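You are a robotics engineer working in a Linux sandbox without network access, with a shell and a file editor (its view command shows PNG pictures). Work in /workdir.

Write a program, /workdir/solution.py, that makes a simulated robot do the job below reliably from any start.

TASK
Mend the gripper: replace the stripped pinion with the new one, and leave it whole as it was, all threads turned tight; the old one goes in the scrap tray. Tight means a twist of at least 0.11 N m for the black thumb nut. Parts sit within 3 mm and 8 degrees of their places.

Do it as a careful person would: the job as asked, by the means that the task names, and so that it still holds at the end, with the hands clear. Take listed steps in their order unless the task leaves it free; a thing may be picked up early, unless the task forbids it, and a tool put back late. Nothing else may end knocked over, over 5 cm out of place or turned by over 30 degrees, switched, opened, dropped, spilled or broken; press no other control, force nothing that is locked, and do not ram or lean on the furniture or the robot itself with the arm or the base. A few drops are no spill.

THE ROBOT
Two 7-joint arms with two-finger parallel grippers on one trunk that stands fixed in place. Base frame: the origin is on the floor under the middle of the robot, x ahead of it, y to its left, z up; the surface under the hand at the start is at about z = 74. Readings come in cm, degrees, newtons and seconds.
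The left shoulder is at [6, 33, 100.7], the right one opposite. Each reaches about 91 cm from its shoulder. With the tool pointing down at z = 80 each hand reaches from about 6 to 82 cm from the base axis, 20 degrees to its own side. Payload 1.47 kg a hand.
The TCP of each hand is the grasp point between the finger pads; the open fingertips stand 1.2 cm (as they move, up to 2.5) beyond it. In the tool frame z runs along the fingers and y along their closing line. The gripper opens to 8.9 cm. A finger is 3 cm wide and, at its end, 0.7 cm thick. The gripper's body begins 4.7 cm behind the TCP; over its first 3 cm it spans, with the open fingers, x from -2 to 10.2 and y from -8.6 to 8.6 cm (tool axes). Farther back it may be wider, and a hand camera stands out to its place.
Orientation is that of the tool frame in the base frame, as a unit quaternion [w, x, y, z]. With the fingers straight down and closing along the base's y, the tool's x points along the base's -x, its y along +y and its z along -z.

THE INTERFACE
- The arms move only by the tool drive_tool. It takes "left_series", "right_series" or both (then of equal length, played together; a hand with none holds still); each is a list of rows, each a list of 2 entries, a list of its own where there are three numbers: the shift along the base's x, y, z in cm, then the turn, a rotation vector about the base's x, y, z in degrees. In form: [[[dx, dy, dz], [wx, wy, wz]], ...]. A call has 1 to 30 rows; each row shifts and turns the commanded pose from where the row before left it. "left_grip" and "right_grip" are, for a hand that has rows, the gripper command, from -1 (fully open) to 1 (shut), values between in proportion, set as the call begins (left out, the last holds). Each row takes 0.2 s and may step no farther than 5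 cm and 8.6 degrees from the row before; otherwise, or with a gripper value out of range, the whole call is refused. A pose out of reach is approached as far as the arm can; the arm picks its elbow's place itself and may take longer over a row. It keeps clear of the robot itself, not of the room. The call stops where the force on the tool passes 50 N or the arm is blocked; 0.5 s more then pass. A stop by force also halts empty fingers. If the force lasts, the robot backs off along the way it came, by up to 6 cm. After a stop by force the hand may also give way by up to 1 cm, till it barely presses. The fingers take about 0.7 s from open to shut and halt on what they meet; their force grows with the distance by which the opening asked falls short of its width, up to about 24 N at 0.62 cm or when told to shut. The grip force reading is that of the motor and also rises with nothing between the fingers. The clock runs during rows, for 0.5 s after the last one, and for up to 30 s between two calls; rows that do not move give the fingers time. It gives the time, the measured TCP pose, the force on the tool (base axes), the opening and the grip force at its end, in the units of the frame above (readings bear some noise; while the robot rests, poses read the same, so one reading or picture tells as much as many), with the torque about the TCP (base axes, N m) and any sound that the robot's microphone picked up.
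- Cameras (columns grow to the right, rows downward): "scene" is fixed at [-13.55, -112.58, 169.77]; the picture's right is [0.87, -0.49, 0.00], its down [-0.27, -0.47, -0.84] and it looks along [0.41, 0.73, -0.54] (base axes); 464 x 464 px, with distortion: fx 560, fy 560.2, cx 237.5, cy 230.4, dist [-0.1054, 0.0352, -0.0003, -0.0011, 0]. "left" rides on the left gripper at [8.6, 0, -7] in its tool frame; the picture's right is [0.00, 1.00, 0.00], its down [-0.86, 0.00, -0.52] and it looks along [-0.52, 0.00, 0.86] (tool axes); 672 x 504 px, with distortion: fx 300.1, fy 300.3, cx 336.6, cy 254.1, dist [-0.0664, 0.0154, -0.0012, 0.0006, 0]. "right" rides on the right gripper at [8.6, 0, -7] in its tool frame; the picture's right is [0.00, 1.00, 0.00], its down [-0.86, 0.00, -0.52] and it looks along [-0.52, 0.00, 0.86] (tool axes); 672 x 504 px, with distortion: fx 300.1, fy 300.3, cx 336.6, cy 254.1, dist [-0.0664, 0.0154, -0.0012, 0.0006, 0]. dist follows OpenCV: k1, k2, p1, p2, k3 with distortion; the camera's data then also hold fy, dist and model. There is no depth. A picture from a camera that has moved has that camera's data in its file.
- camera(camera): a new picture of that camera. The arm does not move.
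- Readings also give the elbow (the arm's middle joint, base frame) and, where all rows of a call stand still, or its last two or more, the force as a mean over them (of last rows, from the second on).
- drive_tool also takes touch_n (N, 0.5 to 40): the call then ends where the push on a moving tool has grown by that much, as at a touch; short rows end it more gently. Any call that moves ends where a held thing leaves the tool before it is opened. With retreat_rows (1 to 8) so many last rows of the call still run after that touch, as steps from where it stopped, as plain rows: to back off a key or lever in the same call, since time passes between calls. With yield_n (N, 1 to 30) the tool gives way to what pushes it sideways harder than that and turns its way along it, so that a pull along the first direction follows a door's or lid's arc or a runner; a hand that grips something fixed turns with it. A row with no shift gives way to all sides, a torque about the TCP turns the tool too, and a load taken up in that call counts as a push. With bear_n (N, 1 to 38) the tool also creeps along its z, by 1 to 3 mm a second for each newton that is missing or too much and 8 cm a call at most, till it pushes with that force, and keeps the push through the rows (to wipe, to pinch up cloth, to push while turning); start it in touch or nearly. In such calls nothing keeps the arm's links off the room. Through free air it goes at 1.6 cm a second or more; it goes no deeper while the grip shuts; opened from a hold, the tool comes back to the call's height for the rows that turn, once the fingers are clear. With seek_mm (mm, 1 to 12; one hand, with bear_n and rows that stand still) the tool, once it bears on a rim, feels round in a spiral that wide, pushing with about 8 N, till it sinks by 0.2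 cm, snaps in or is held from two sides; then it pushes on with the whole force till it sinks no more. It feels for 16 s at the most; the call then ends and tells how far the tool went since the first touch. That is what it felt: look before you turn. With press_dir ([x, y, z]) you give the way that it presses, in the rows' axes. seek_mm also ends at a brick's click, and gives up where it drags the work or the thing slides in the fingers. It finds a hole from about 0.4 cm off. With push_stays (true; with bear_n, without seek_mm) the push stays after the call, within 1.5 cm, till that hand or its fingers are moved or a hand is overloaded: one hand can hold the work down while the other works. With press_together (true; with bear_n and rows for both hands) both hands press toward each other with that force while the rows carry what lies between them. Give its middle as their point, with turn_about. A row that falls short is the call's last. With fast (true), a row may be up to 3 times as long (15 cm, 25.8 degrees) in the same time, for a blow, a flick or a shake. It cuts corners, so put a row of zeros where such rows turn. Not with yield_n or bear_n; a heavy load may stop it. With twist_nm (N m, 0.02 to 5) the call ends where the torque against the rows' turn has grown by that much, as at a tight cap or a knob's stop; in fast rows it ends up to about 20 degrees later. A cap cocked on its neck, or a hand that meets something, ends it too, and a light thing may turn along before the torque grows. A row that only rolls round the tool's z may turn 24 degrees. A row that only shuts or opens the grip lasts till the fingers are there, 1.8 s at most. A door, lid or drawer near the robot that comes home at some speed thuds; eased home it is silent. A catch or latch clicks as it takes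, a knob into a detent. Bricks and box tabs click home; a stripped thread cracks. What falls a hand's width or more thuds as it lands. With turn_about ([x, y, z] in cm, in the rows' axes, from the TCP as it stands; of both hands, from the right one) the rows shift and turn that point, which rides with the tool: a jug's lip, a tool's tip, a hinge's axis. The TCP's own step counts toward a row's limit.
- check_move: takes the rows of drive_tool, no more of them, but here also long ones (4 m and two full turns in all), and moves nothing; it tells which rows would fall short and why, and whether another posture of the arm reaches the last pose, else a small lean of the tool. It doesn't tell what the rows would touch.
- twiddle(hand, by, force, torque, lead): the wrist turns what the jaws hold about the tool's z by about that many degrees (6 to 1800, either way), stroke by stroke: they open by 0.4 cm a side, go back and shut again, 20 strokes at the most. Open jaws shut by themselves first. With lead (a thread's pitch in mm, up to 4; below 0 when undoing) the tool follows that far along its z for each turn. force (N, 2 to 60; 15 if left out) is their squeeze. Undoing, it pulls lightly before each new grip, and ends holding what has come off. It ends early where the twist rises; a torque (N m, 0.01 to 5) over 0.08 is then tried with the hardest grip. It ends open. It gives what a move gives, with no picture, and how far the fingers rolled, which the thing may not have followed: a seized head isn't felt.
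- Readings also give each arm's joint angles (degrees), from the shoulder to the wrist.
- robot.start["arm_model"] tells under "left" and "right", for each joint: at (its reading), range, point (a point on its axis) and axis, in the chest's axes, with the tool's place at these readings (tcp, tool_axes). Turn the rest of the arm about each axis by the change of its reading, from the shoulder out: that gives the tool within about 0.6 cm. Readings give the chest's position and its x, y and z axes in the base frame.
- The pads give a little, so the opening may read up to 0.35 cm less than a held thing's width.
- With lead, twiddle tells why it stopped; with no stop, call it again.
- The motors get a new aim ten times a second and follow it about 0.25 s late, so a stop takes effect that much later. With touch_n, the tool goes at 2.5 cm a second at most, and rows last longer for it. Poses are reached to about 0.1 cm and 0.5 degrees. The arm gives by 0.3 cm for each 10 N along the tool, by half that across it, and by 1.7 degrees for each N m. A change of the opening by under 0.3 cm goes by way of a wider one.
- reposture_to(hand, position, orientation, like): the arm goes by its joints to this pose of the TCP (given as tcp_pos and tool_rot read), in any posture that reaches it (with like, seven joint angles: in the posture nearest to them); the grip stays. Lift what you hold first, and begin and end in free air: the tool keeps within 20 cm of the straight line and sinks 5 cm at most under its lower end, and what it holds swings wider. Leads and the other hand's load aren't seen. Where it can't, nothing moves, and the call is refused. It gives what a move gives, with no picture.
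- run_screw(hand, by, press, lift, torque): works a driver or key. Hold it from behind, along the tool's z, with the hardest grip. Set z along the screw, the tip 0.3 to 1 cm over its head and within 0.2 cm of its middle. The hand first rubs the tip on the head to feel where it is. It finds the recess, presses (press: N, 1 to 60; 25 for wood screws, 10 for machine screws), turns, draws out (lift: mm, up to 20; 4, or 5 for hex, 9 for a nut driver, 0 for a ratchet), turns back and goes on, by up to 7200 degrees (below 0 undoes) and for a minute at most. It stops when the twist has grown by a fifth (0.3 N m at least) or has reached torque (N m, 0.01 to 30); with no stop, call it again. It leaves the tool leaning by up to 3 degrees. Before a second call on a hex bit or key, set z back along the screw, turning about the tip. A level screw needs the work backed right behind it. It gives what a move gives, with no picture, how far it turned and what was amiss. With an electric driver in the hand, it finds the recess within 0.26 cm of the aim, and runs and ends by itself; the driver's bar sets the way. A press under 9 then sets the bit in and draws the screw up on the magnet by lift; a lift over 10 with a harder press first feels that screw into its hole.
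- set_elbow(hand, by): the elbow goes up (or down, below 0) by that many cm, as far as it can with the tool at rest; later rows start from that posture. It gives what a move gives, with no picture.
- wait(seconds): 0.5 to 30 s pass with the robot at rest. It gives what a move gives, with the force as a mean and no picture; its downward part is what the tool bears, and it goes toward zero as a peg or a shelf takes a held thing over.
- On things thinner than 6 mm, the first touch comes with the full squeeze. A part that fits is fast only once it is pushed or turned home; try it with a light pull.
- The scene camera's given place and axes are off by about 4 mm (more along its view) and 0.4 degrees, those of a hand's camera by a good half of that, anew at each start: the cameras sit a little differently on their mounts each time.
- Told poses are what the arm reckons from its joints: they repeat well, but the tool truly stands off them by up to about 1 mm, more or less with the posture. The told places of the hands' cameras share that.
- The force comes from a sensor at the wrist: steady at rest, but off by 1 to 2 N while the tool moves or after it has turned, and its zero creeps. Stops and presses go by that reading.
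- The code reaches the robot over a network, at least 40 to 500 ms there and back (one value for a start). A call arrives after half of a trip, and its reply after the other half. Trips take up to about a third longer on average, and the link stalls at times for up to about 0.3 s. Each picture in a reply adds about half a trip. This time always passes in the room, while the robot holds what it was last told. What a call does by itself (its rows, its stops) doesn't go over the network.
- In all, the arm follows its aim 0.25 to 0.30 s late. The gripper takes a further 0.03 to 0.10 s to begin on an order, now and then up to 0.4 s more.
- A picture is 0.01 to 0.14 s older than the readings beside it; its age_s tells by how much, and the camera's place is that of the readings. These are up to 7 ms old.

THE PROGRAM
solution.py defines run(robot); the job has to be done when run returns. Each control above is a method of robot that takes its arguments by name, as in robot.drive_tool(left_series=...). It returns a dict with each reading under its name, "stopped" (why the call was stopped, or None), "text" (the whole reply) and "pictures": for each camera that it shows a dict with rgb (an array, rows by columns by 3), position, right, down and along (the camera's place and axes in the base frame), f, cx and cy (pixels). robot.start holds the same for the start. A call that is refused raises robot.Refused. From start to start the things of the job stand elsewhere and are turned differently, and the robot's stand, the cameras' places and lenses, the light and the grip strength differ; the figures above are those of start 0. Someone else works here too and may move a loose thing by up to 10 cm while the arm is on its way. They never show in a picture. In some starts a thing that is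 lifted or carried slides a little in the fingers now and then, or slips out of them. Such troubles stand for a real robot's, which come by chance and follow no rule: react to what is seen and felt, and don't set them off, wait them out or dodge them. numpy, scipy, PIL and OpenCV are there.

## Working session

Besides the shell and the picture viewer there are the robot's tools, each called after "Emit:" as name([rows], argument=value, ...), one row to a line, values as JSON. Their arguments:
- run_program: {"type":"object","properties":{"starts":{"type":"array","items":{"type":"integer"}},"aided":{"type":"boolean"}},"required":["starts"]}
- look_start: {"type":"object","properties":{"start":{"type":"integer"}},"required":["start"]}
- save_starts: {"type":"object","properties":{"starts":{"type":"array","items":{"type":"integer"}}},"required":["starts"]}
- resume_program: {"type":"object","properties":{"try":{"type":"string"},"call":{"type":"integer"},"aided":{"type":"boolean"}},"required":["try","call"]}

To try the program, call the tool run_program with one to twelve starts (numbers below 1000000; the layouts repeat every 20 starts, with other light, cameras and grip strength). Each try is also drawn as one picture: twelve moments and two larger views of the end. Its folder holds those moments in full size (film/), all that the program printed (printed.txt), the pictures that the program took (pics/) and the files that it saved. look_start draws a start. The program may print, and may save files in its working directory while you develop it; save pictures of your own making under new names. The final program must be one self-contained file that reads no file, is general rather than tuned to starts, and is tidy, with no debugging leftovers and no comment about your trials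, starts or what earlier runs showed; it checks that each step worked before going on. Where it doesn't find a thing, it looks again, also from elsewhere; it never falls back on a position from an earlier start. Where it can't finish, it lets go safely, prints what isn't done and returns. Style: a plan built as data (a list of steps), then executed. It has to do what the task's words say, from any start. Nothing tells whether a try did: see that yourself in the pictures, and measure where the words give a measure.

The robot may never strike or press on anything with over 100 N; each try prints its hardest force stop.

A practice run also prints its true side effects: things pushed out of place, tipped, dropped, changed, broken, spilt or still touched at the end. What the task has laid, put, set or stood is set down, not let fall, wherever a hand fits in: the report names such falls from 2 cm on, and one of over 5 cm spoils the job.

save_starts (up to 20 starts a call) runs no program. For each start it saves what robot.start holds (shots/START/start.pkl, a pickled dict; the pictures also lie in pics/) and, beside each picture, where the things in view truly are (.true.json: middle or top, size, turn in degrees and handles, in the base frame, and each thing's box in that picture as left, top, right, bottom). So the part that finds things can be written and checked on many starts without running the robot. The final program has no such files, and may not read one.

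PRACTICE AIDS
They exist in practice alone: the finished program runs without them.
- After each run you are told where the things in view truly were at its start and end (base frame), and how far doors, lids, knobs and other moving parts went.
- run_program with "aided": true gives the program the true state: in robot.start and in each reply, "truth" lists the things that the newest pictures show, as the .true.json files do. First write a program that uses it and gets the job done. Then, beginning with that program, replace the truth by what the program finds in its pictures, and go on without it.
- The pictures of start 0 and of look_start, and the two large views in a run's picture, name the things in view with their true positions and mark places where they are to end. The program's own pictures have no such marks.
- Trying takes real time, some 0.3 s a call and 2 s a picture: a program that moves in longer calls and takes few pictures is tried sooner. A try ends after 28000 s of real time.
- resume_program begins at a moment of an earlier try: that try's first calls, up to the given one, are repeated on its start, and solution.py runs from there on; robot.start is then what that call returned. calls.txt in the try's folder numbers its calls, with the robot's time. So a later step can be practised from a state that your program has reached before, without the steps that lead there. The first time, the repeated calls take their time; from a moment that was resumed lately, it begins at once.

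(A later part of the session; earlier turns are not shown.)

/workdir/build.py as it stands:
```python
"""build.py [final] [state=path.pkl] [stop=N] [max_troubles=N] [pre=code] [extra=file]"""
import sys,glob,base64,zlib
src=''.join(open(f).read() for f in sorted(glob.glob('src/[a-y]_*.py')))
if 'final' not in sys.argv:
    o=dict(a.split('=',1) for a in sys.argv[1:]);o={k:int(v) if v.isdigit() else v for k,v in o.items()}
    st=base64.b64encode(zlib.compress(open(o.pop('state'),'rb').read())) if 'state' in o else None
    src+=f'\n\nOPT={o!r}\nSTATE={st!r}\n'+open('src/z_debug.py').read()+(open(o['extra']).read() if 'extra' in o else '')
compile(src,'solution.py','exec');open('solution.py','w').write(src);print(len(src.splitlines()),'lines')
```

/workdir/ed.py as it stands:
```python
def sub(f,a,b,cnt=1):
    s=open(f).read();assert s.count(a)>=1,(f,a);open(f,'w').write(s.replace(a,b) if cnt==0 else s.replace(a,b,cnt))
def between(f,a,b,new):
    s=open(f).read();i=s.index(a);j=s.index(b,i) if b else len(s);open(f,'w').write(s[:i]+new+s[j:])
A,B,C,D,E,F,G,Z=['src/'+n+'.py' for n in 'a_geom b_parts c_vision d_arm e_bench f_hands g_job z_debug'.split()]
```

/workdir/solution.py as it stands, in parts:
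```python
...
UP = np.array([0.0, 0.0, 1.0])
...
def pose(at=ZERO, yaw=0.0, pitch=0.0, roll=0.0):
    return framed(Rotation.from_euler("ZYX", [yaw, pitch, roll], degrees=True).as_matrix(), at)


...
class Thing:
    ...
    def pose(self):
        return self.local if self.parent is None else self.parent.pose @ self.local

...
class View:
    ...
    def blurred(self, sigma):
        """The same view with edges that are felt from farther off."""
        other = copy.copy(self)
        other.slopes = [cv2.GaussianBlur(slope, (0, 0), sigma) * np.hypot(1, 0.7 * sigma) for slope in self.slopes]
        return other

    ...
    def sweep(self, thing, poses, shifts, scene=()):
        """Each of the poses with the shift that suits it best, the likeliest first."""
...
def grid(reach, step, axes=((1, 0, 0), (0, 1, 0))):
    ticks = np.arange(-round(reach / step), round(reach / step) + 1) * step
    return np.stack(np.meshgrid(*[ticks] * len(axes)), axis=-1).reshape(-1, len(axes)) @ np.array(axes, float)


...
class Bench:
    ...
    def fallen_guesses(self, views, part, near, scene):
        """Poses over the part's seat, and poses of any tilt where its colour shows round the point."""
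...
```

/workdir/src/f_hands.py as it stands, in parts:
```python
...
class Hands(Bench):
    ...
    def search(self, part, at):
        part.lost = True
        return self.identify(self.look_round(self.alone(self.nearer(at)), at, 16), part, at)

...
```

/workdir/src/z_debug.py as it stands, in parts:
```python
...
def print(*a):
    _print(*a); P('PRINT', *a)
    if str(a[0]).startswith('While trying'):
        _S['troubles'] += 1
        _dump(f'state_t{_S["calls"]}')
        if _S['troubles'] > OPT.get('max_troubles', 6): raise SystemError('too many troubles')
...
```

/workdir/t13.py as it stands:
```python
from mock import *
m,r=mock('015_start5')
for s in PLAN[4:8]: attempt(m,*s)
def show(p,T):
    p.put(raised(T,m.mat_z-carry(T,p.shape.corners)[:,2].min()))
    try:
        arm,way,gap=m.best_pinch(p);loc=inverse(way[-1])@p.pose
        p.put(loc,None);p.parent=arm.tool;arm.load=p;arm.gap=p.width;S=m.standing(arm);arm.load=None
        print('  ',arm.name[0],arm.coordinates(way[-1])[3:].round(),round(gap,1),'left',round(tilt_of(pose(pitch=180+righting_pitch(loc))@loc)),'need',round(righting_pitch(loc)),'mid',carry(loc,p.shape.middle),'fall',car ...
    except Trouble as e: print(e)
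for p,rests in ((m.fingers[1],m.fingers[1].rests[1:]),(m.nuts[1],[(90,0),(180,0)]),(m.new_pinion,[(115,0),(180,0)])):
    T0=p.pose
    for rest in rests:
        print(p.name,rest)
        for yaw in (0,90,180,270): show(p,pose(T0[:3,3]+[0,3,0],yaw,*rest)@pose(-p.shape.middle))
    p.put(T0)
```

```bash
cd /workdir && cat > /tmp/e.py <<'EOF'
from ed import *
between(E,'    def fallen_guesses','        hull = Hull','''    def fallen_guesses(self, views, part, near, scene):
        """Poses over the part's seat, and poses of any tilt where its colour shows round the point."""
        seat = self.body.pose @ part.seat
        for rise, tilt, way in product((0, 0.5, 1.0), (0, 7), range(0, 360, 90)):
            if (tilt and rise) or not way:
                yield seat @ pose(UP * rise, way, tilt) @ pose(yaw=-way)
        if not part.tumbles:
            poses = [seat @ pose(UP * rise, yaw) for rise in (1.0, 1.5) for yaw in range(-45, 46, 3)]
            for view in views:
                yield from view.blurred(1.5).sweep(part, poses, grid(3, 0.12), scene)[:2]
            return
''')
EOF
python3 - < /tmp/e.py; python3 build.py final; awk 'length>120{print FILENAME": "FNR": "length}' solution.py; python3 -m pyflakes solution.py; python3 -m pycodestyle --max-line-length=120 solution.py; grep -n -B3 -A2 '^# -----' solution.py; python3 t13.py | tail -50
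```

```text
1746 lines
15-from scipy.spatial import cKDTree
16-from scipy.spatial.transform import Rotation
17-
18:# ---------------------------------------------------------------- poses (4 x 4, cm, degrees)
19-
20-UP = np.array([0.0, 0.0, 1.0])
--
73-    return np.linalg.norm(v, axis=-1)
74-
75-
76:# ---------------------------------------------------------------- shapes of the parts
77-
78-
--
279-    return shape
280-
281-
282:# ---------------------------------------------------------------- finding shapes in pictures
283-
284-COLOURS = {  # lowest and highest hue, saturation and value, with the mat as the neutral grey of value 1
--
603-    return np.degrees(np.angle(np.sum(seen * signal * np.exp(1j * TEETH * a)))) / TEETH
604-
605-
606:# ---------------------------------------------------------------- the arms
607-
608-DOWN = pose(pitch=180)  # the tool's pose at yaw 0: fingers down, camera toward the robot
--
763-        self.aim[2] = self.measured[2] - 0.02 * press
764-
765-
766:# ---------------------------------------------------------------- the things on the bench
767-
768-ON_MAT = [0.4, 0.4, 0.04, 0.25, 0.25, 4]  # leeway of something that stands on the mat
--
1021-        self.leaflet.put(pose([CELLS[beyond < 0][:, 0].max() + 2.5, middle[1], self.mat_z]))
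1022-
1023-
1024:# ---------------------------------------------------------------- handling parts
1025-
1026-LOOK_HEIGHT = 5.5  # a part is measured from this far above its grasp
--
1289-                raise Trouble(f"the {part.name} cannot be found")
1290-
1291-
1292:# ---------------------------------------------------------------- setting things right after a mishap
1293-
1294-
--
1396-                    self.rescue(part)
1397-
1398-
1399:# ---------------------------------------------------------------- the steps of the job
1400-
1401-TIGHTEN_TO = 0.11 + 0.05  # N m: what the task asks, and a margin for the scatter of the wrist's readings
left finger (0, 90)
   l [270.  48.   0.] 3.2 left 0 need -42 mid [-1.31  0.98  1.78] fall 0.0
   l [180.  -0.   0.] 3.2 left 34 need 56 mid [-0.6  -0.98  1.75] fall -0.0
   l [90. 48.  0.] 3.2 left 0 need -42 mid [-1.31  0.98  1.78] fall 0.0
   r [-180.   48.    0.] 3.2 left 0 need -42 mid [-1.31  0.98  1.78] fall -0.0
left finger (0, -90)
   l [90. 48. -0.] 3.2 left 0 need -42 mid [-0.82 -0.98  2.2 ] fall -0.0
   r [-180.   48.   -0.] 3.2 left 0 need -42 mid [-0.82 -0.98  2.2 ] fall -0.0
   l [270.  40.   0.] 3.2 left 5 need -45 mid [-0.75 -0.98  2.17] fall 0.0
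   l [180. -33.   0.] 3.2 left 1 need 56 mid [-0.31  0.98  2.79] fall -0.0
left finger (0, -100)
   l [90. 48. -0.] 3.2 left 7 need -45 mid [-0.73 -0.98  2.81] fall -0.0
   r [-180.   48.   -0.] 3.2 left 7 need -45 mid [-0.73 -0.98  2.81] fall -0.0
   l [270.  40.   0.] 2.5 left 15 need -45 mid [-0.67 -0.98  2.77] fall -0.0
   l [180.  -0.   0.] 3.2 left 44 need 56 mid [-0.52  0.98  2.16] fall 0.0
left finger (-90, 0)
   r [  0. -33.   0.] 3.2 left 1 need 56 mid [1.68 0.   0.82] fall 0.19
   l [ 90. -33.   0.] 3.2 left 1 need 56 mid [1.68 0.   0.82] fall 0.19
   l [180.  -0.   0.] 3.2 left 34 need 56 mid [2.72 0.   2.42] fall -0.0
   l [270. -33.   0.] 3.2 left 1 need 56 mid [1.68 0.   0.82] fall 0.19
left finger (110, 0)
   l [180.  -0.   0.] 3.2 left 54 need 56 mid [ 2.81 -0.    1.95] fall 0.41
   l [90. 48. -0.] 3.1 left 17 need -45 mid [0.24 0.25 2.93] fall 0.0
   r [  0. -33.   0.] 3.1 left 21 need 56 mid [-0.55 -0.25  2.83] fall 0.0
   l [270.  48.   0.] 3.1 left 17 need -45 mid [0.24 0.25 2.93] fall 0.0
left nut (90, 0)
   l [180.  -0.   0.] 2.9 left 34 need 56 mid [-1.01 -0.    2.05] fall 0.0
   l [270.  -0.   0.] 2.9 left 34 need 56 mid [-0.01  0.    2.05] fall 0.62
   r [ 0. -0.  0.] 2.9 left 34 need 56 mid [-1.01  0.    2.05] fall 0.0
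   l [90. -0.  0.] 2.9 left 34 need 56 mid [-1.01  0.    2.05] fall 0.0
left nut (180, 0)
   l [255. -33.   0.] 2.9 left 91 need 56 mid [ 1.   -0.    2.34] fall 1.44
   l [270. -33.   0.] 2.9 left 91 need 56 mid [1.   0.   2.34] fall 1.44
   l [180. -33.   0.] 2.2 left 91 need 56 mid [1.   0.   2.34] fall 1.44
   l [255. -33.   0.] 2.9 left 91 need 56 mid [ 1.   -0.    2.34] fall 1.44
new pinion (115, 0)
   l [180. -25.   0.] 3.8 left 34 need 56 mid [0.84 0.   2.01] fall 0.44
   l [270. -25.   0.] 4.5 left 34 need 56 mid [-0.15 -0.    2.01] fall 0.0
   l [180.  25.  -0.] 4.5 left 45 need -45 mid [0.16 0.   2.01] fall 0.64
   l [90. -0.  0.] 4.5 left 59 need 56 mid [-0.23 -0.    2.02] fall 0.0
new pinion (180, 0)
   l [270. -40.   0.] 4.5 left 84 need 56 mid [0.54 0.   2.31] fall 0.23
   l [255. -40.   0.] 4.5 left 84 need 56 mid [ 0.54 -0.    2.31] fall 0.23
   l [240. -40.   0.] 4.5 left 84 need 56 mid [ 0.54 -0.    2.31] fall 0.23
   l [255. -40.   0.] 4.5 left 84 need 56 mid [ 0.54 -0.    2.31] fall 0.23
python3.13: No module named pyflakes
python3.13: No module named pycodestyle
```

```bash
cd /workdir && cp -r src src_024 && python3 build.py max_troubles=25
```

```text
1853 lines
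```

Emit:
run_program(starts=[100,101,102,103,104,105,106,107,108,109,110,111], aided=false)

```text
start 100: the program ran to its end; ended at 1078 s after 534 calls; force stops 0; side effects: none; picture: runs/024_start100/film.png
truly, at the start (base frame, cm): new pinion middle [55.7, 26.4, 76.0], turned 147.0 degrees; grey gear cover middle [48.0, 8.0, 80.6], turned -90.0 degrees; white toothed rack middle [46.1, 6.7, 80.2], turned -90.0 degrees; orange gripper finger middle [47.3, 4.6, 83.7], turned -90.0 degrees; black thumb nut middle [50.3, 3.2, 80.8], turned -90.0 degrees; orange gripper finger middle [48.7, 11.4, 83.7], turned 90.0 degrees; black thumb nut middle [45.7, 12.8, 80.8], turned -90.0 degrees; stripped pinion middle [48.0, 7.9, 80.2], turned -90.0 degrees; scrap tray top [46.5, -14.5, 75.2], turned -90.0 degrees; scrap tray middle [46.5, -14.5, 75.9], turned -90.0 degrees; teal gripper body middle [48.0, 8.0, 77.8], turned -90.0 degrees; grey work mat middle [44.5, 8.0, 74.9], turned -90.0 degrees; gripper leaflet middle [79.7, 2.3, 87.3], turned -95.0 degrees
truly, at the end (base frame, cm): new pinion middle [48.4, 8.2, 80.2], turned 142.0 degrees; grey gear cover middle [48.4, 8.2, 80.6], turned -90.0 degrees; white toothed rack middle [46.5, 6.9, 80.2], turned -90.0 degrees; white toothed rack middle [50.2, 9.5, 80.2], turned 90.0 degrees; orange gripper finger middle [47.6, 4.7, 83.7], turned -91.0 degrees; black thumb nut middle [50.6, 3.3, 80.8], turned -89.0 degrees; orange gripper finger middle [49.1, 11.6, 83.7], turned 88.0 degrees; black thumb nut middle [46.1, 13.0, 80.8], turned -53.0 degrees; stripped pinion middle [46.5, -14.4, 76.4], turned -96.0 degrees; scrap tray top [46.6, -14.4, 75.2], turned -90.0 degrees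; scrap tray middle [46.6, -14.4, 75.9], turned -90.0 degrees; teal gripper body middle [48.4, 8.2, 77.8], turned -90.0 degrees; grey work mat middle [44.5, 8.1, 74.9], turned -90.0 degrees
The gripper is mended and the stripped pinion is in the scrap tray.

start 101: the program ran to its end; ended at 1209 s after 548 calls; force stops 0; side effects: none; picture: runs/024_start101/film.png
truly, at the start (base frame, cm): new pinion middle [42.2, 17.2, 76.0], turned 171.0 degrees; grey gear cover middle [48.0, 3.0, 80.6], turned -90.0 degrees; white toothed rack middle [46.2, 1.7, 80.2], turned -90.0 degrees; orange gripper finger middle [47.3, -0.4, 83.7], turned -90.0 degrees; black thumb nut middle [50.3, -1.8, 80.8], turned -90.0 degrees; orange gripper finger middle [48.7, 6.4, 83.7], turned 90.0 degrees; black thumb nut middle [45.7, 7.8, 80.8], turned -90.0 degrees; stripped pinion middle [48.0, 2.9, 80.2], turned -90.0 degrees; scrap tray top [46.5, -19.5, 75.2], turned -90.0 degrees; scrap tray middle [46.5, -19.5, 75.9], turned -90.0 degrees; teal gripper body middle [48.0, 3.0, 77.8], turned -90.0 degrees; grey work mat middle [44.5, 3.0, 74.9], turned -90.0 degrees
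truly, at the end (base frame, cm): new pinion middle [48.5, 2.7, 80.2], turned 163.0 degrees; grey gear cover middle [48.5, 2.7, 80.6], turned -91.0 degrees; white toothed rack middle [46.6, 1.5, 80.2], turned -91.0 degrees; white toothed rack middle [50.4, 3.9, 80.2], turned 89.0 degrees; orange gripper finger middle [47.7, -0.6, 83.7], turned -91.0 degrees; black thumb nut middle [50.7, -2.1, 80.8], turned -109.0 degrees; orange gripper finger middle [49.4, 6.0, 83.7], turned 89.0 degrees; black thumb nut middle [46.3, 7.6, 80.8], turned -127.0 degrees; stripped pinion middle [46.5, -19.6, 76.4], turned -101.0 degrees; scrap tray top [46.6, -19.4, 75.2], turned -90.0 degrees; scrap tray middle [46.6, -19.4, 75.9], turned -90.0 degrees
The gripper is mended and the stripped pinion is in the scrap tray.

start 102: the program ran to its end; ended at 1106 s after 531 calls; force stops 0; side effects: none; picture: runs/024_start102/film.png
truly, at the start (base frame, cm): new pinion middle [34.4, 9.7, 76.0], turned -76.0 degrees; grey gear cover middle [43.0, 3.0, 80.6], turned -90.0 degrees; white toothed rack middle [41.2, 1.7, 80.2], turned -90.0 degrees; white toothed rack middle [44.8, 4.3, 80.2], turned 90.0 degrees; orange gripper finger middle [42.3, -0.4, 83.7], turned -90.0 degrees; black thumb nut middle [45.3, -1.8, 80.8], turned -90.0 degrees; orange gripper finger middle [43.7, 6.4, 83.7], turned 90.0 degrees; black thumb nut middle [40.7, 7.8, 80.8], turned -90.0 degrees; stripped pinion middle [43.0, 2.9, 80.2], turned -90.0 degrees; scrap tray top [41.5, -19.5, 75.2], turned -90.0 degrees; scrap tray middle [41.5, -19.5, 75.9], turned -90.0 degrees; teal gripper body middle [43.0, 3.0, 77.8], turned -90.0 degrees; grey work mat middle [39.5, 3.0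, 74.9], turned -90.0 degrees
truly, at the end (base frame, cm): new pinion middle [43.4, 2.7, 80.2], turned -71.0 degrees; grey gear cover middle [43.4, 2.7, 80.6], turned -95.0 degrees; white toothed rack middle [41.5, 1.5, 80.2], turned -94.0 degrees; white toothed rack middle [45.4, 3.8, 80.2], turned 85.0 degrees; orange gripper finger middle [42.4, -0.7, 83.7], turned -94.0 degrees; black thumb nut middle [45.3, -2.3, 80.8], turned -141.0 degrees; orange gripper finger middle [44.5, 6.0, 83.7], turned 85.0 degrees; black thumb nut middle [41.5, 7.7, 80.8], turned -59.0 degrees; stripped pinion middle [41.5, -20.0, 76.4], turned -104.0 degrees; scrap tray top [41.6, -19.5, 75.2], turned -90.0 degrees; scrap tray middle [41.6, -19.5, 75.9], turned -90.0 degrees; teal gripper body middle [43.4, 2.7, 77.8], turned -95.0 degrees
The gripper is mended and the stripped pinion is in the scrap tray.

start 103: the program ran to its end; ended at 1101 s after 575 calls; force stops 0; side effects: none; picture: runs/024_start103/film.png
truly, at the start (base frame, cm): new pinion middle [49.4, 15.0, 76.0], turned 60.0 degrees; grey gear cover middle [48.0, 3.0, 80.6], turned -90.0 degrees; white toothed rack middle [46.2, 1.7, 80.2], turned -90.0 degrees; orange gripper finger middle [47.3, -0.4, 83.7], turned -90.0 degrees; black thumb nut middle [50.3, -1.8, 80.8], turned -90.0 degrees; orange gripper finger middle [48.7, 6.4, 83.7], turned 90.0 degrees; black thumb nut middle [45.7, 7.8, 80.8], turned -90.0 degrees; stripped pinion middle [48.0, 2.9, 80.2], turned -90.0 degrees; scrap tray top [46.5, -19.5, 75.2], turned -90.0 degrees; teal gripper body middle [48.0, 3.0, 77.8], turned -90.0 degrees; scrap tray middle [46.5, -19.5, 75.9], turned -90.0 degrees;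 grey work mat middle [44.5, 3.0, 74.9], turned -90.0 degrees; gripper leaflet middle [74.7, 4.6, 87.3], turned -94.0 degrees
truly, at the end (base frame, cm): new pinion middle [48.4, 2.2, 80.2], turned 40.0 degrees; grey gear cover middle [48.4, 2.2, 80.6], turned -92.0 degrees; white toothed rack middle [46.5, 0.8, 80.2], turned -91.0 degrees; white toothed rack middle [50.3, 3.5, 80.2], turned 88.0 degrees; orange gripper finger middle [47.6, -1.3, 83.7], turned -91.0 degrees; black thumb nut middle [50.6, -2.6, 80.8], turned 159.0 degrees; orange gripper finger middle [49.3, 5.7, 83.7], turned 89.0 degrees; black thumb nut middle [46.2, 7.1, 80.8], turned 164.0 degrees; stripped pinion middle [46.4, -19.5, 76.4], turned -97.0 degrees; scrap tray top [46.5, -19.5, 75.2], turned -90.0 degrees; scrap tray middle [46.5, -19.5, 75.9], turned -90.0 degrees
While trying to fit and tighten the left nut: the left nut is not where it was
The gripper is mended and the stripped pinion is in the scrap tray.

start 104: the program ran to its end; ended at 1208 s after 525 calls; force stops 0; side effects: none; picture: runs/024_start104/film.png
truly, at the start (base frame, cm): new pinion middle [51.4, 23.0, 76.0], turned 118.0 degrees; grey gear cover middle [43.0, 8.0, 80.6], turned -90.0 degrees; white toothed rack middle [41.1, 6.7, 80.2], turned -90.0 degrees; white toothed rack middle [44.8, 9.3, 80.2], turned 90.0 degrees; orange gripper finger middle [42.3, 4.6, 83.7], turned -90.0 degrees; black thumb nut middle [45.3, 3.2, 80.8], turned -90.0 degrees; orange gripper finger middle [43.7, 11.4, 83.7], turned 90.0 degrees; black thumb nut middle [40.7, 12.8, 80.8], turned -90.0 degrees; stripped pinion middle [43.0, 7.9, 80.2], turned -90.0 degrees; scrap tray top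 [54.6, 6.9, 75.2], turned 105.0 degrees; teal gripper body middle [43.0, 8.0, 77.8], turned -90.0 degrees; scrap tray middle [54.6, 6.9, 75.9], turned 105.0 degrees; grey work mat middle [39.5, 8.0, 74.9], turned -90.0 degrees; gripper leaflet middle [76.4, 4.5, 87.3], turned -94.0 degrees
truly, at the end (base frame, cm): new pinion middle [43.0, 7.9, 80.2], turned 113.0 degrees; grey gear cover middle [43.0, 7.9, 80.6], turned -89.0 degrees; white toothed rack middle [41.1, 6.7, 80.2], turned -89.0 degrees; white toothed rack middle [44.8, 9.2, 80.2], turned 91.0 degrees; orange gripper finger middle [42.3, 4.6, 83.7], turned -89.0 degrees; black thumb nut middle [45.4, 3.1, 80.8], turned -168.0 degrees; orange gripper finger middle [43.7, 11.2, 83.7], turned 91.0 degrees; black thumb nut middle [40.6, 12.6, 80.8], turned -59.0 degrees; stripped pinion middle [54.7, 6.7, 76.4], turned -66.0 degrees; scrap tray top [54.6, 7.0, 75.2], turned 105.0 degrees; teal gripper body middle [43.0, 7.9, 77.8], turned -89.0 degrees; grey work mat middle [39.5, 8.1, 74.9], turned -90.0 degrees
The gripper is mended and the stripped pinion is in the scrap tray.

start 105: the program ran to its end; ended at 1098 s after 578 calls; force stops 0; side effects: none; picture: runs/024_start105/film.png
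truly, at the start (base frame, cm): new pinion middle [57.3, 17.5, 76.0], turned 34.0 degrees; grey gear cover middle [58.0, 8.0, 80.6], turned -90.0 degrees; white toothed rack middle [56.1, 6.7, 80.2], turned -90.0 degrees; orange gripper finger middle [57.3, 4.6, 83.7], turned -90.0 degrees; black thumb nut middle [60.3, 3.2, 80.8], turned -90.0 degrees; orange gripper finger middle [58.7, 11.4, 83.7], turned 90.0 degrees; black thumb nut middle [55.7, 12.8, 80.8], turned -90.0 degrees; stripped pinion middle [58.0, 7.9, 80.2], turned -90.0 degrees; scrap tray top [56.5, -14.5, 75.2], turned -90.0 degrees; scrap tray middle [56.5, -14.5, 75.9], turned -90.0 degrees; teal gripper body middle [58.0, 8.0, 77.8], turned -90.0 degrees; grey work mat middle [54.5, 8.0, 74.9], turned -90.0 degrees
truly, at the end (base frame, cm): new pinion middle [58.5, 7.7, 80.2], turned 11.0 degrees; grey gear cover middle [58.5, 7.7, 80.6], turned -92.0 degrees; white toothed rack middle [56.6, 6.4, 80.2], turned -92.0 degrees; white toothed rack middle [60.5, 9.0, 80.2], turned 88.0 degrees; orange gripper finger middle [57.7, 4.2, 83.7], turned -93.0 degrees; black thumb nut middle [60.7, 2.8, 80.8], turned 166.0 degrees; orange gripper finger middle [59.4, 11.1, 83.7], turned 89.0 degrees; black thumb nut middle [56.4, 12.6, 80.8], turned -55.0 degrees; stripped pinion middle [56.4, -14.3, 76.4], turned -100.0 degrees; scrap tray top [56.6, -14.4, 75.2], turned -90.0 degrees; scrap tray middle [56.6, -14.4, 75.9], turned -90.0 degrees
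While trying to fit and tighten the left nut: the left nut does not go in
The gripper is mended and the stripped pinion is in the scrap tray.

start 106: the program ran to its end; ended at 1039 s after 543 calls; force stops 0; side effects: none; picture: runs/024_start106/film.png
truly, at the start (base frame, cm): new pinion middle [55.7, 6.1, 76.0], turned 82.0 degrees; grey gear cover middle [48.0, 8.0, 80.6], turned -90.0 degrees; white toothed rack middle [46.2, 6.7, 80.2], turned -90.0 degrees; orange gripper finger middle [47.3, 4.6, 83.7], turned -90.0 degrees; black thumb nut middle [50.3, 3.2, 80.8], turned -90.0 degrees; orange gripper finger middle [48.7, 11.4, 83.7], turned 90.0 degrees; black thumb nut middle [45.7, 12.8, 80.8], turned -90.0 degrees; stripped pinion middle [48.0, 7.9, 80.2], turned -90.0 degrees; scrap tray top [50.7, -4.3, 75.2], turned -178.0 degrees; scrap tray middle [50.7, -4.3, 75.9], turned -178.0 degrees; teal gripper body middle [48.0, 8.0, 77.8], turned -90.0 degrees; grey work mat middle [44.5, 8.0, 74.9], turned -90.0 degrees; gripper leaflet middle [81.2, 2.6, 87.3], turned -90.0 degrees
truly, at the end (base frame, cm): new pinion middle [48.1, 8.2, 80.2], turned -36.0 degrees; grey gear cover middle [48.1, 8.2, 80.6], turned -93.0 degrees; white toothed rack middle [46.2, 6.9, 80.2], turned -93.0 degrees; white toothed rack middle [50.0, 9.6, 80.2], turned 88.0 degrees; orange gripper finger middle [47.1, 4.8, 83.7], turned -93.0 degrees; black thumb nut middle [50.2, 3.3, 80.8], turned -114.0 degrees; orange gripper finger middle [49.0, 11.7, 83.7], turned 88.0 degrees; black thumb nut middle [46.0, 13.1, 80.8], turned -57.0 degrees; stripped pinion middle [50.6, -4.0, 76.4], turned -96.0 degrees; scrap tray top [50.7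, -4.3, 75.2], turned -178.0 degrees; teal gripper body middle [48.1, 8.2, 77.8], turned -92.0 degrees; grey work mat middle [44.5, 8.0, 74.9], turned -90.0 degrees
The gripper is mended and the stripped pinion is in the scrap tray.

start 107: the program ran to its end; ended at 1015 s after 531 calls; force stops 0; side effects: none; picture: runs/024_start107/film.png
truly, at the start (base frame, cm): new pinion middle [50.5, 8.1, 76.0], turned -146.0 degrees; grey gear cover middle [58.0, 3.0, 80.6], turned -90.0 degrees; orange gripper finger middle [57.3, -0.4, 83.7], turned -90.0 degrees; black thumb nut middle [60.3, -1.8, 80.8], turned -90.0 degrees; orange gripper finger middle [58.7, 6.4, 83.7], turned 90.0 degrees; black thumb nut middle [55.7, 7.8, 80.8], turned -90.0 degrees; stripped pinion middle [58.0, 2.9, 80.2], turned -90.0 degrees; scrap tray top [68.6, -4.2, 75.2], turned 89.0 degrees; teal gripper body middle [58.0, 3.0, 77.8], turned -90.0 degrees; grey work mat middle [54.5, 3.0, 74.9], turned -90.0 degrees
truly, at the end (base frame, cm): new pinion middle [58.6, 3.0, 80.2], turned -89.0 degrees; grey gear cover middle [58.6, 3.1, 80.6], turned -90.0 degrees; white toothed rack middle [56.7, 1.7, 80.2], turned -90.0 degrees; white toothed rack middle [60.4, 4.4, 80.2], turned 90.0 degrees; orange gripper finger middle [57.8, -0.4, 83.7], turned -90.0 degrees; black thumb nut middle [60.8, -1.7, 80.8], turned -27.0 degrees; orange gripper finger middle [59.3, 6.5, 83.7], turned 90.0 degrees; black thumb nut middle [56.3, 7.9, 80.8], turned -79.0 degrees; stripped pinion middle [68.5, -4.5, 76.4], turned -138.0 degrees; scrap tray top [68.6, -4.2, 75.2], turned 89.0 degrees
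The gripper is mended and the stripped pinion is in the scrap tray.

start 108: the program ran to its end; ended at 1087 s after 534 calls; force stops 0; side effects: none; picture: runs/024_start108/film.png
truly, at the start (base frame, cm): new pinion middle [49.2, 17.8, 76.0], turned 174.0 degrees; grey gear cover middle [48.0, 8.0, 80.6], turned -90.0 degrees; white toothed rack middle [46.2, 6.7, 80.2], turned -90.0 degrees; white toothed rack middle [49.8, 9.3, 80.2], turned 90.0 degrees; orange gripper finger middle [47.3, 4.6, 83.7], turned -90.0 degrees; black thumb nut middle [50.3, 3.2, 80.8], turned -90.0 degrees; orange gripper finger middle [48.7, 11.4, 83.7], turned 90.0 degrees; black thumb nut middle [45.7, 12.8, 80.8], turned -90.0 degrees; stripped pinion middle [48.0, 7.9, 80.2], turned -90.0 degrees; scrap tray top [46.5, -14.5, 75.2], turned -90.0 degrees; scrap tray middle [46.5, -14.5, 75.9], turned -90.0 degrees; teal gripper body middle [48.0, 8.0, 77.8], turned -90.0 degrees; grey work mat middle [44.5, 8.0, 74.9], turned -90.0 degrees; gripper leaflet middle [77.5, 6.0, 87.3], turned -87.0 degrees
truly, at the end (base frame, cm): new pinion middle [48.4, 8.0, 80.2], turned 168.0 degrees; grey gear cover middle [48.4, 8.0, 80.6], turned -89.0 degrees; white toothed rack middle [46.6, 6.6, 80.2], turned -89.0 degrees; white toothed rack middle [50.2, 9.4, 80.2], turned 91.0 degrees; orange gripper finger middle [47.8, 4.5, 83.7], turned -88.0 degrees; black thumb nut middle [50.8, 3.2, 80.8], turned 133.0 degrees; orange gripper finger middle [49.2, 11.4, 83.7], turned 92.0 degrees; black thumb nut middle [45.9, 12.7, 80.8], turned -57.0 degrees; stripped pinion middle [46.6, -14.6, 76.4], turned -102.0 degrees; scrap tray top [46.5, -14.5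, 75.2], turned -90.0 degrees; scrap tray middle [46.5, -14.5, 75.9], turned -90.0 degrees; teal gripper body middle [48.4, 8.0, 77.8], turned -89.0 degrees; grey work mat middle [44.5, 8.0, 74.9], turned -90.0 degrees
The gripper is mended and the stripped pinion is in the scrap tray.

start 109: the program ran to its end; ended at 1309 s after 601 calls; force stops 0; side effects: none; picture: runs/024_start109/film.png
truly, at the start (base frame, cm): new pinion middle [32.8, 20.6, 76.0], turned 5.0 degrees; grey gear cover middle [43.0, 13.0, 80.6], turned -90.0 degrees; white toothed rack middle [41.1, 11.7, 80.2], turned -90.0 degrees; white toothed rack middle [44.8, 14.3, 80.2], turned 90.0 degrees; orange gripper finger middle [42.3, 9.6, 83.7], turned -90.0 degrees; black thumb nut middle [45.3, 8.2, 80.8], turned -90.0 degrees; orange gripper finger middle [43.7, 16.4, 83.7], turned 90.0 degrees; black thumb nut middle [40.7, 17.8, 80.8], turned -90.0 degrees; stripped pinion middle [43.0, 12.9, 80.2], turned -90.0 degrees; scrap tray top [41.5, -9.5, 75.2], turned -90.0 degrees; scrap tray middle [41.5, -9.5, 75.9], turned -90.0 degrees; teal gripper body middle [43.0, 13.0, 77.8], turned -90.0 degrees; grey work mat middle [39.5, 13.0, 74.9], turned -90.0 degrees
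truly, at the end (base frame, cm): new pinion middle [44.2, 12.9, 80.2], turned 17.0 degrees; grey gear cover middle [44.2, 12.9, 80.6], turned -90.0 degrees; white toothed rack middle [42.4, 11.5, 80.2], turned -89.0 degrees; white toothed rack middle [46.1, 14.3, 80.2], turned 90.0 degrees; orange gripper finger middle [43.5, 9.4, 83.7], turned -90.0 degrees; black thumb nut middle [46.5, 8.2, 80.8], turned 165.0 degrees; orange gripper finger middle [45.0, 16.4, 83.7], turned 91.0 degrees; black thumb nut middle [41.9, 17.7, 80.8], turned -24.0 degrees; stripped pinion middle [41.6, -9.4, 76.4], turned -102.0 degrees; scrap tray top [41.6, -9.5, 75.2], turned -90.0 degrees; scrap tray middle [41.6, -9.5, 75.9], turned -90.0 degrees; teal gripper body middle [44.2, 13.0, 77.8], turned -90.0 degrees; grey work mat middle [39.6, 13.0, 74.9], turned -90.0 degrees
While trying to inspect the gripper: the fingers had moved along their slots
The gripper is mended and the stripped pinion is in the scrap tray.

start 110: the program ran to its end; ended at 1029 s after 529 calls; force stops 0; side effects: none; picture: runs/024_start110/film.png
truly, at the start (base frame, cm): new pinion middle [46.0, -5.5, 76.0], turned 75.0 degrees; grey gear cover middle [53.0, -2.0, 80.6], turned -90.0 degrees; orange gripper finger middle [52.3, -5.4, 83.7], turned -90.0 degrees; black thumb nut middle [55.3, -6.8, 80.8], turned -90.0 degrees; orange gripper finger middle [53.7, 1.4, 83.7], turned 90.0 degrees; black thumb nut middle [50.7, 2.8, 80.8], turned -90.0 degrees; stripped pinion middle [53.0, -2.1, 80.2], turned -90.0 degrees; scrap tray top [51.5, -24.5, 75.2], turned -90.0 degrees; teal gripper body middle [53.0, -2.0, 77.8], turned -90.0 degrees; scrap tray middle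 [51.5, -24.5, 75.9], turned -90.0 degrees; grey work mat middle [49.5, -2.0, 74.9], turned -90.0 degrees
truly, at the end (base frame, cm): new pinion middle [53.1, -2.2, 80.2], turned 14.0 degrees; grey gear cover middle [53.0, -2.2, 80.6], turned -90.0 degrees; white toothed rack middle [51.2, -3.6, 80.2], turned -91.0 degrees; white toothed rack middle [54.9, -1.0, 80.2], turned 90.0 degrees; orange gripper finger middle [52.2, -5.7, 83.7], turned -90.0 degrees; black thumb nut middle [55.3, -7.0, 80.8], turned -147.0 degrees; orange gripper finger middle [53.8, 1.1, 83.7], turned 90.0 degrees; black thumb nut middle [50.8, 2.6, 80.8], turned -143.0 degrees; stripped pinion middle [51.4, -24.2, 76.4], turned -106.0 degrees; scrap tray top [51.5, -24.4, 75.2], turned -90.0 degrees; scrap tray middle [51.5, -24.4, 75.9], turned -90.0 degrees
The gripper is mended and the stripped pinion is in the scrap tray.

start 111: the program ran to its end; ended at 1106 s after 566 calls; force stops 0; side effects: none; picture: runs/024_start111/film.png
truly, at the start (base frame, cm): new pinion middle [50.5, 3.4, 76.0], turned 32.0 degrees; grey gear cover middle [43.0, 3.0, 80.6], turned -90.0 degrees; white toothed rack middle [41.2, 1.7, 80.2], turned -90.0 degrees; white toothed rack middle [44.8, 4.3, 80.2], turned 90.0 degrees; orange gripper finger middle [42.3, -0.4, 83.7], turned -90.0 degrees; black thumb nut middle [45.3, -1.8, 80.8], turned -90.0 degrees; orange gripper finger middle [43.7, 6.4, 83.7], turned 90.0 degrees; black thumb nut middle [40.7, 7.8, 80.8], turned -90.0 degrees; stripped pinion middle [43.0, 2.9, 80.2], turned -90.0 degrees; scrap tray top [31.0, 9.8, 75.2], turned -92.0 degrees; teal gripper body middle [43.0, 3.0, 77.8], turned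 -90.0 degrees; scrap tray middle [31.0, 9.8, 75.9], turned -92.0 degrees; grey work mat middle [39.5, 3.0, 74.9], turned -90.0 degrees; gripper leaflet middle [74.6, 1.9, 87.3], turned -71.0 degrees
truly, at the end (base frame, cm): new pinion middle [42.4, 3.0, 80.2], turned -88.0 degrees; grey gear cover middle [42.4, 3.0, 80.6], turned -91.0 degrees; white toothed rack middle [40.5, 1.6, 80.2], turned -90.0 degrees; white toothed rack middle [44.3, 4.3, 80.2], turned 90.0 degrees; orange gripper finger middle [41.6, -0.5, 83.7], turned -91.0 degrees; black thumb nut middle [44.7, -1.8, 80.8], turned -146.0 degrees; orange gripper finger middle [43.2, 6.4, 83.7], turned 89.0 degrees; black thumb nut middle [40.2, 7.8, 80.8], turned -52.0 degrees; stripped pinion middle [30.8, 9.6, 76.4], turned -119.0 degrees; scrap tray top [31.0, 9.8, 75.2], turned -92.0 degrees; scrap tray middle [31.0, 9.8, 75.9], turned -92.0 degrees; teal gripper body middle [42.4, 3.0, 77.8], turned -90.0 degrees
While trying to fit the new pinion: the new pinion has slipped from the hand
The gripper is mended and the stripped pinion is in the scrap tray.
```

```bash
cd /workdir; cat scan.py; python3 scan.py 024; ls runs/024_start100 | grep -v pkl; cat runs/024_start100/printed.txt
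```

```text
import re,glob,sys,numpy as np
for d in sorted(glob.glob(f'runs/{sys.argv[1]}_*')):
    step=None;call=0;out=[];wig={};fmax=(0,)
    for l in open(d+'/log.txt'):
        if l.startswith('=== STEP'): step=l.split()[2]
        if l.startswith('#'): call=l.split()[0]
        if 'bear_n' in l: wig[step]=wig.get(step,0)+1
        m=re.search(r' F \[(.*?)\]',l)
        if m:
            f=np.linalg.norm(eval(m[1]));fmax=max(fmax,(round(float(f)),step,call))
        m=re.search(r'err \[(.*?)\].* tilt (\d+)',l)
        if m and 'identify' not in l:
            e=np.array(m[1].split(),float)
            if (abs(e).max()>(.45 if 'rack' in l or 'stripped' in l or 'tray' in l else .27) or int(m[2])>4): out.append(f"   s{step} {call} {' '.join(l.split()[:3])} {e} tilt {m[2]}")
        if re.search('thud|crack|REFUSED|Error',l) or 'PRINT While' in l or (' check ' in l and 'every row' not in l): out.append(f'   s{step} {call} '+l.strip()[-110:])
    print(d[5:],'wiggles',wig,'fmax',fmax,l.strip()[:0]);print('\n'.join(out[:int(sys.argv[2]) if len(sys.argv)>2 else 8]),end='\n'*bool(out))
024_start100 wiggles {'11': 4, '14': 1, '15': 1} fmax (7, '15', '#500') 
024_start101 wiggles {'10': 1, '11': 3} fmax (7, '5', '#75') 
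024_start102 wiggles {'10': 2, '15': 1} fmax (7, '7', '#178') 
024_start103 wiggles {'11': 4, '15': 1} fmax (8, '15', '#540') 
   s12 #333 PRINT While trying to fit and tighten the left nut: the left nut is not where it was
024_start104 wiggles {'10': 2, '15': 1} fmax (12, '15', '#491') 
024_start105 wiggles {'10': 2, '11': 2, '12': 6, '13': 1, '14': 1, '15': 1} fmax (7, '7', '#195') 
   s12 #349 PRINT While trying to fit and tighten the left nut: the left nut does not go in
024_start106 wiggles {'10': 4, '15': 1} fmax (7, '7', '#183') 
024_start107 wiggles {'10': 1, '11': 3, '12': 1} fmax (5, '7', '#195') 
024_start108 wiggles {'10': 1, '11': 2} fmax (8, '13', '#400') 
024_start109 wiggles {'10': 2, '14': 2} fmax (8, '13', '#491') 
   s16 #582 PRINT While trying to inspect the gripper: the fingers had moved along their slots
024_start110 wiggles {'10': 1, '11': 1, '14': 1} fmax (11, '4', '#47') 
024_start111 wiggles {'10': 3, '11': 3, '15': 1} fmax (7, '7', '#159') 
   s10 #288 PRINT While trying to fit the new pinion: the new pinion has slipped from the hand
calls.txt
film
film.png
log.txt
pics
printed.txt
solution.py
The gripper is mended and the stripped pinion is in the scrap tray.
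```

View /workdir/runs/024_start111/film.png

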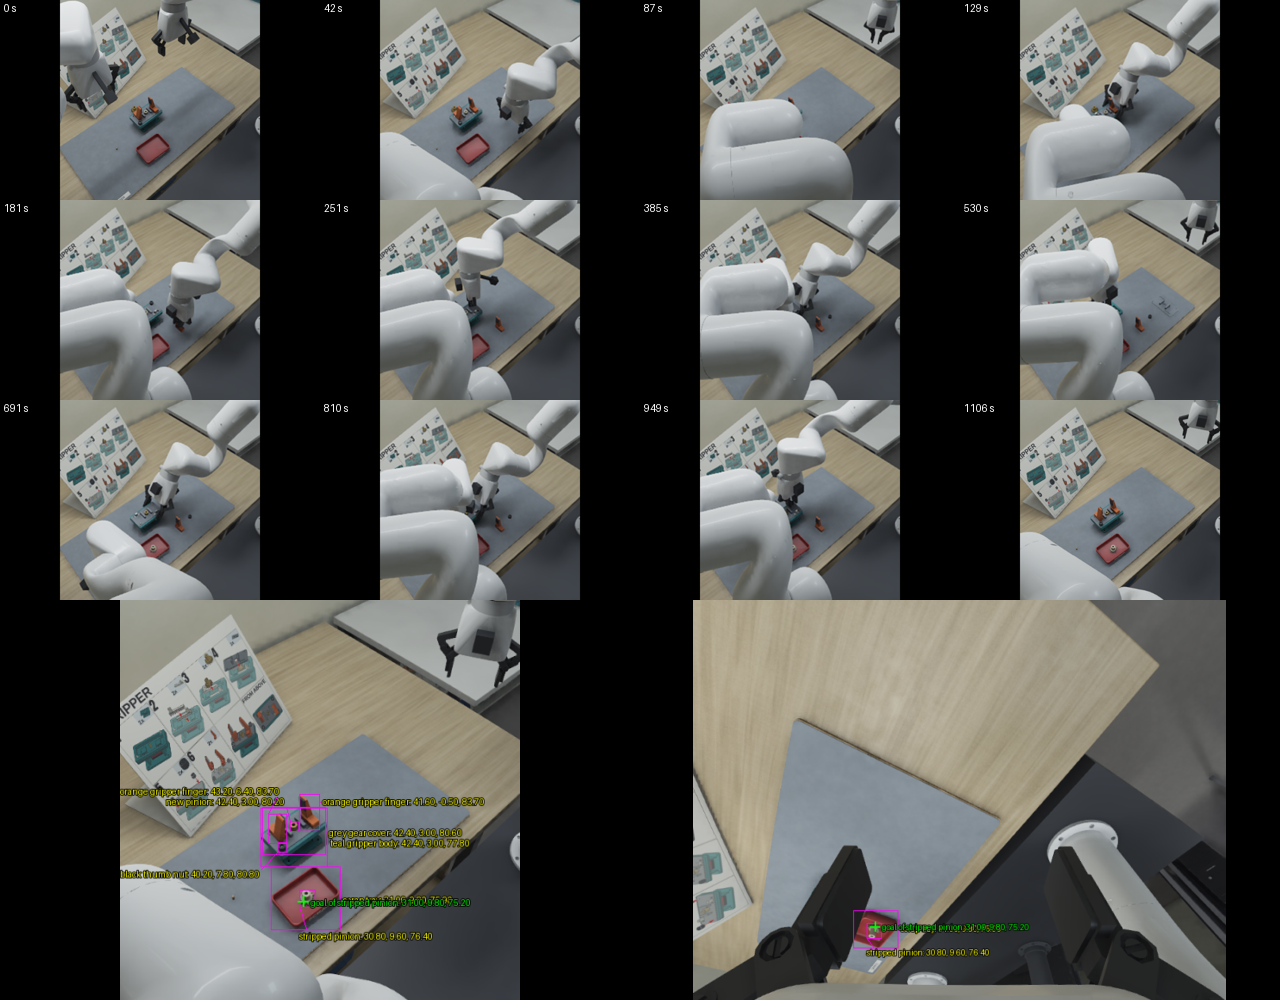

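```bash
cd /workdir && cat lg.sh; for s in 100 101 102 103 104 105 106 107 108 109 110 111; do echo -n "$s "; grep -a '    inspect' runs/024_start$s/log.txt | tail -1 | sed 's/array//g; s/sup.*//; s/  */ /g' | cut -c1-420; done; bash lg.sh 024_105 "does not go in" 26 3 40
```

```text
#!/bin/bash
# lg.sh run_start pattern before after
grep -E -B${3:-6} -A${4:-0} -m${5:-9} -- "$2" runs/${1/_/_start}/log.txt | sed 's/true yaw/ty/; s/  */ /g; s/, /,/g; s/-0\.0\([],]\)/0\1/g; s/\([[,]\)0\.0\([],]\)/\10\2/g; s/\([[,]\)0\.0\([],]\)/\10\2/g; s/stopped in row/row/; s/ (left hand)//; s/ (right hand)//; s/ {}//; s/left_grip\|right_grip/grip/; s/ [0-9.]*s$//' | tr -d "'" | cut -c1-190
100 101 102 103 104 105 106 107 108 109 110 111 #330 613.9 l n12 d[8.85,-19.5,-16.49,-0.03,0.1,30.0] -> [44.74,22.24,83.26] [-90.2,0.1,0.1] F [-0.2,-0.2,-0.6] Tz 0.0 g 8.89 0.0 j7 105.5 
#331 615.0 l n1 d[0,0,0,0,0,0] {grip: 0.33} -> [44.71,22.21,83.26] [-90.2,0.1,0.1] F [-0.2,0.1,0] Tz 0.01 g 2.96 0.0 j7 105.6 
#332 camera left
 sight left nut True [ 44.81 22.33 75.08 -45.07 -0. -0.01] sup [0.95]
#333 617.3 l n4 d[0.03,0.03,-3.3,-0.03,0.03,0.03] {touch_n: 7} -> [44.77,22.24,79.96] [-90.2,0.1,0.1] F [0.2,-0.3,-0.2] Tz -0.01 g 2.96 0.0 j7 107.5 
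#334 619.3 l n7 d[0,0,-2.19,0,0,0] {touch_n: 4} -> [44.79,22.23,77.73] [-90.2,0.1,0.1] F [0.1,0.1,-0.2] Tz 0.01 g 2.96 0.1 j7 109.2 
#335 620.5 l n1 d[0,0,0,0,0,0] {grip: 1.0} -> [44.78,22.23,77.74] [-90.2,0.1,0.1] F [-0.1,0,0.1] Tz 0.0 g 1.43 25.9 j7 109.2 
#336 camera left
 hold left nut [-0.03 -0.03 -2.66 45.09 0.02 -0.08] sup [0.67]
#337 623.0 l n9 d[0,0,1.9,0,0,0] {touch_n: 5} -> [44.77,22.28,79.63] [-90.2,0.1,0.1] F [-0.2,-0.3,0.3] Tz -0.02 g 1.43 26.4 j7 107.7 
#338 625.8 l n11 d[11.3,-9.74,6.38,0.06,-0.09,-0.45] -> [56.09,12.53,86.01] [-90.6,0.2,0.3] F [-0.3,-0.3,-0.1] Tz -0.01 g 1.43 25.7 j7 117.3 
#339 camera left
 sight_load left nut [-0.03 -0.03 -2.66 45.09 0.02 -0.08] now 0.66 sup [0.7]
 sight gripper body True [58.29 7.75 74.78 -0.33 -0.01 -0.02] sup [0.82]
#340 627.6 l n5 d[-0.06,-0.04,-1.81,-0.08,0.1,0.25] -> [55.97,12.56,84.24] [-90.6,0.2,0.3] F [-0.2,-0.4,0] Tz 0.0 g 1.43 25.8 j7 117.8 
#341 camera left
 sight_load left nut [-0.03 -0.03 -2.66 45.09 0.02 -0.08] now 0.65 sup [0.68]
 sight gripper body True [58.29 7.75 74.78 -0.36 -0.03 -0.03] sup [0.91]
#342 629.3 l n4 d[0.02,-0.01,-0.35,-0.07,0.08,0.09] -> [55.98,12.53,83.93] [-90.2,-0.2,-0.1] F [0,-0.1,0.3] Tz 0.0 g 1.43 25.6 j7 118.0 
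#343 630.9 l n15 d[0.02,0,-1.37,0.1,-0.07,-0.08] {touch_n: 2.5} -> [55.97,12.6,83.5] [-90.2,-0.2,-0.2] F [-1.8,2.1,0.6] Tz 0.0 g 1.43 25.8 j7 118.0 row 5: TOUCH
#344 633.5 l n10 d[0,0,0,0,0,0] {bear_n: 3.0} -> [56.01,12.57,83.49] [-90.2,-0.1,-0.2] F [-2.7,2.6,3.4] Tz 0.0 g 1.43 26.0 j7 118.0 
#345 636.1 l n10 d[0,0,0,0,0,0] {bear_n: 3.0} -> [56.04,12.55,83.5] [-90.2,-0.2,-0.1] F [-0.7,1.2,2.6] Tz -0.01 g 1.43 25.4 j7 118.0 
#346 638.7 l n10 d[0,0,0,0,0,0] {bear_n: 3.0} -> [56.01,12.58,83.5] [-90.1,-0.1,-0.2] F [-2.1,2.6,2.6] Tz 0.01 g 1.43 25.9 j7 118.0 
#347 641.3 l n10 d[0,0,0,0,0,0] {bear_n: 3.0} -> [56.02,12.57,83.5] [-90.1,-0.1,-0.2] F [-1.5,1.7,1.1] Tz 0.02 g 1.43 26.1 j7 118.0 
#348 643.9 l n10 d[0,0,0,0,0,0] {bear_n: 3.0} -> [56.03,12.58,83.5] [-90.1,0,-0.2] F [-1.8,2.2,1.8] Tz 0.0 g 1.43 26.2 j7 118.0 
#349 646.4 l n10 d[0,0,0,0,0,0] {bear_n: 3.0} -> [56.05,12.53,83.5] [-90.2,-0.1,-0.2] F [-0.2,0.6,0.7] Tz 0.0 g 1.43 25.6 j7 117.9 
PRINT While trying to fit and tighten the left nut: the left nut does not go in
#350 648.6 l n8 d[0.01,0,3.0,0,0,0] {touch_n: 15} -> [56.05,12.52,86.54] [-90.2,-0.2,-0.1] F [-0.3,0.2,-0.3] Tz 0.01 g 1.43 26.5 j7 117.0 
#351 649.6 r n1 d[0,0,0,0,0,0] {grip: -1.0} -> [58.33,4.06,80.37] [89.8,-32.8,-0.1] F [0.1,-0.1,0.5] Tz 0.0 g 8.89 0.1 j7 84.2 
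#352 651.4 r n6 d[-0.03,-4.34,6.72,0,0,0] -> [58.27,-0.3,87.05] [89.8,-32.8,-0.1] F [0.3,-0.3,0.1] Tz 0.01 g 8.89 0.1 j7 85.4 
```

```bash
cd /workdir && cat > bodymove.py <<'EOF'
import re,glob,sys,numpy as np
for d in sorted(glob.glob(f'runs/{sys.argv[1]}_*')):
    last=None;out=[];ls=None
    for l in open(d+'/log.txt'):
        if l.startswith('=== STEP'): step=l.split()[2]
        if l.startswith('#'): call=l.split()[0]
        m=re.search(r'sight gripper body True \[(.*?)\]',l)
        if m:
            p=np.array(m[1].split(),float)[[0,1,3]]
            if last is not None and (np.abs(p-last)>[.14,.14,1.2]).any(): out.append(f's{ls}-{step}{call}:{(p-last).round(1).tolist()}')
            last=p;ls=step
    print(d[-3:],*out)
EOF
python3 bodymove.py 024
```

```text
100 s6-7#163:[0.2, 0.0, 0.2] s10-11#308:[0.1, -0.0, -0.2]
101
102 s6-7#158:[-0.0, -0.2, -0.4] s7-7#165:[0.1, -0.1, -0.3] s9-10#263:[0.1, -0.1, -0.0] s10-10#283:[0.2, 0.0, 0.0] s10-11#307:[-0.2, 0.1, 0.1]
103 s4-4#50:[0.2, 0.1, -0.0] s7-8#220:[-0.0, -0.2, 0.2] s12-12#377:[0.2, 0.1, -0.0] s15-15#550:[0.2, -0.0, -0.1]
104 s4-4#50:[-0.0, -0.2, 0.2] s5-5#78:[-0.0, 0.2, -0.4] s7-7#164:[0.1, -0.2, -0.1] s12-12#324:[0.0, -0.3, 0.2] s13-13#398:[-0.1, 0.2, 0.0] s15-15#501:[0.1, -0.2, 0.3]
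105 s4-5#71:[-0.0, 0.1, 0.0]
106 s4-4#50:[-0.0, -0.2, -0.4] s4-5#71:[-0.1, 0.2, 0.3] s5-5#78:[0.0, 0.2, -0.2] s7-7#166:[0.0, -0.2, -0.1] s7-8#226:[-0.1, 0.2, -0.1] s9-10#262:[0.1, -0.2, 0.2] s10-10#304:[0.2, -0.0, -0.2] s12-12#343:[-0.0, -0.2, 0.1] s13-13#417:[-0.0, 0.2, 0.0] s15-15#518:[0.0, -0.2, 0.3]
107
108 s7-8#222:[0.2, -0.1, 0.1] s10-11#310:[0.1, -0.0, 0.2] s13-13#410:[0.2, 0.1, 0.4]
109 s5-5#78:[0.3, -0.1, -0.2] s5-6#95:[0.1, -0.2, 0.2] s7-7#168:[-0.2, 0.1, 0.3] s7-8#228:[0.3, -0.1, -0.5] s9-10#264:[-0.2, 0.1, 0.2] s10-11#335:[0.3, -0.1, -0.4] s13-13#433:[0.3, -0.1, -0.2] s15-15#543:[-0.2, 0.0, 0.6] s16-16#569:[0.4, -0.1, -0.4] s16-16#576:[-0.1, 0.2, 0.1]
110 s4-4#50:[-0.0, -0.2, -0.2] s5-5#78:[0.1, 0.2, 0.0] s12-12#334:[0.0, -0.2, 0.3] s15-15#505:[-0.1, -0.1, 0.4]
111 s5-5#78:[-0.0, 0.2, -0.1] s11-11#350:[-0.2, 0.0, 0.1] s12-12#367:[0.0, -0.2, 0.2] s13-13#443:[-0.1, 0.2, -0.1] s15-15#542:[-0.2, -0.2, 0.1]
```

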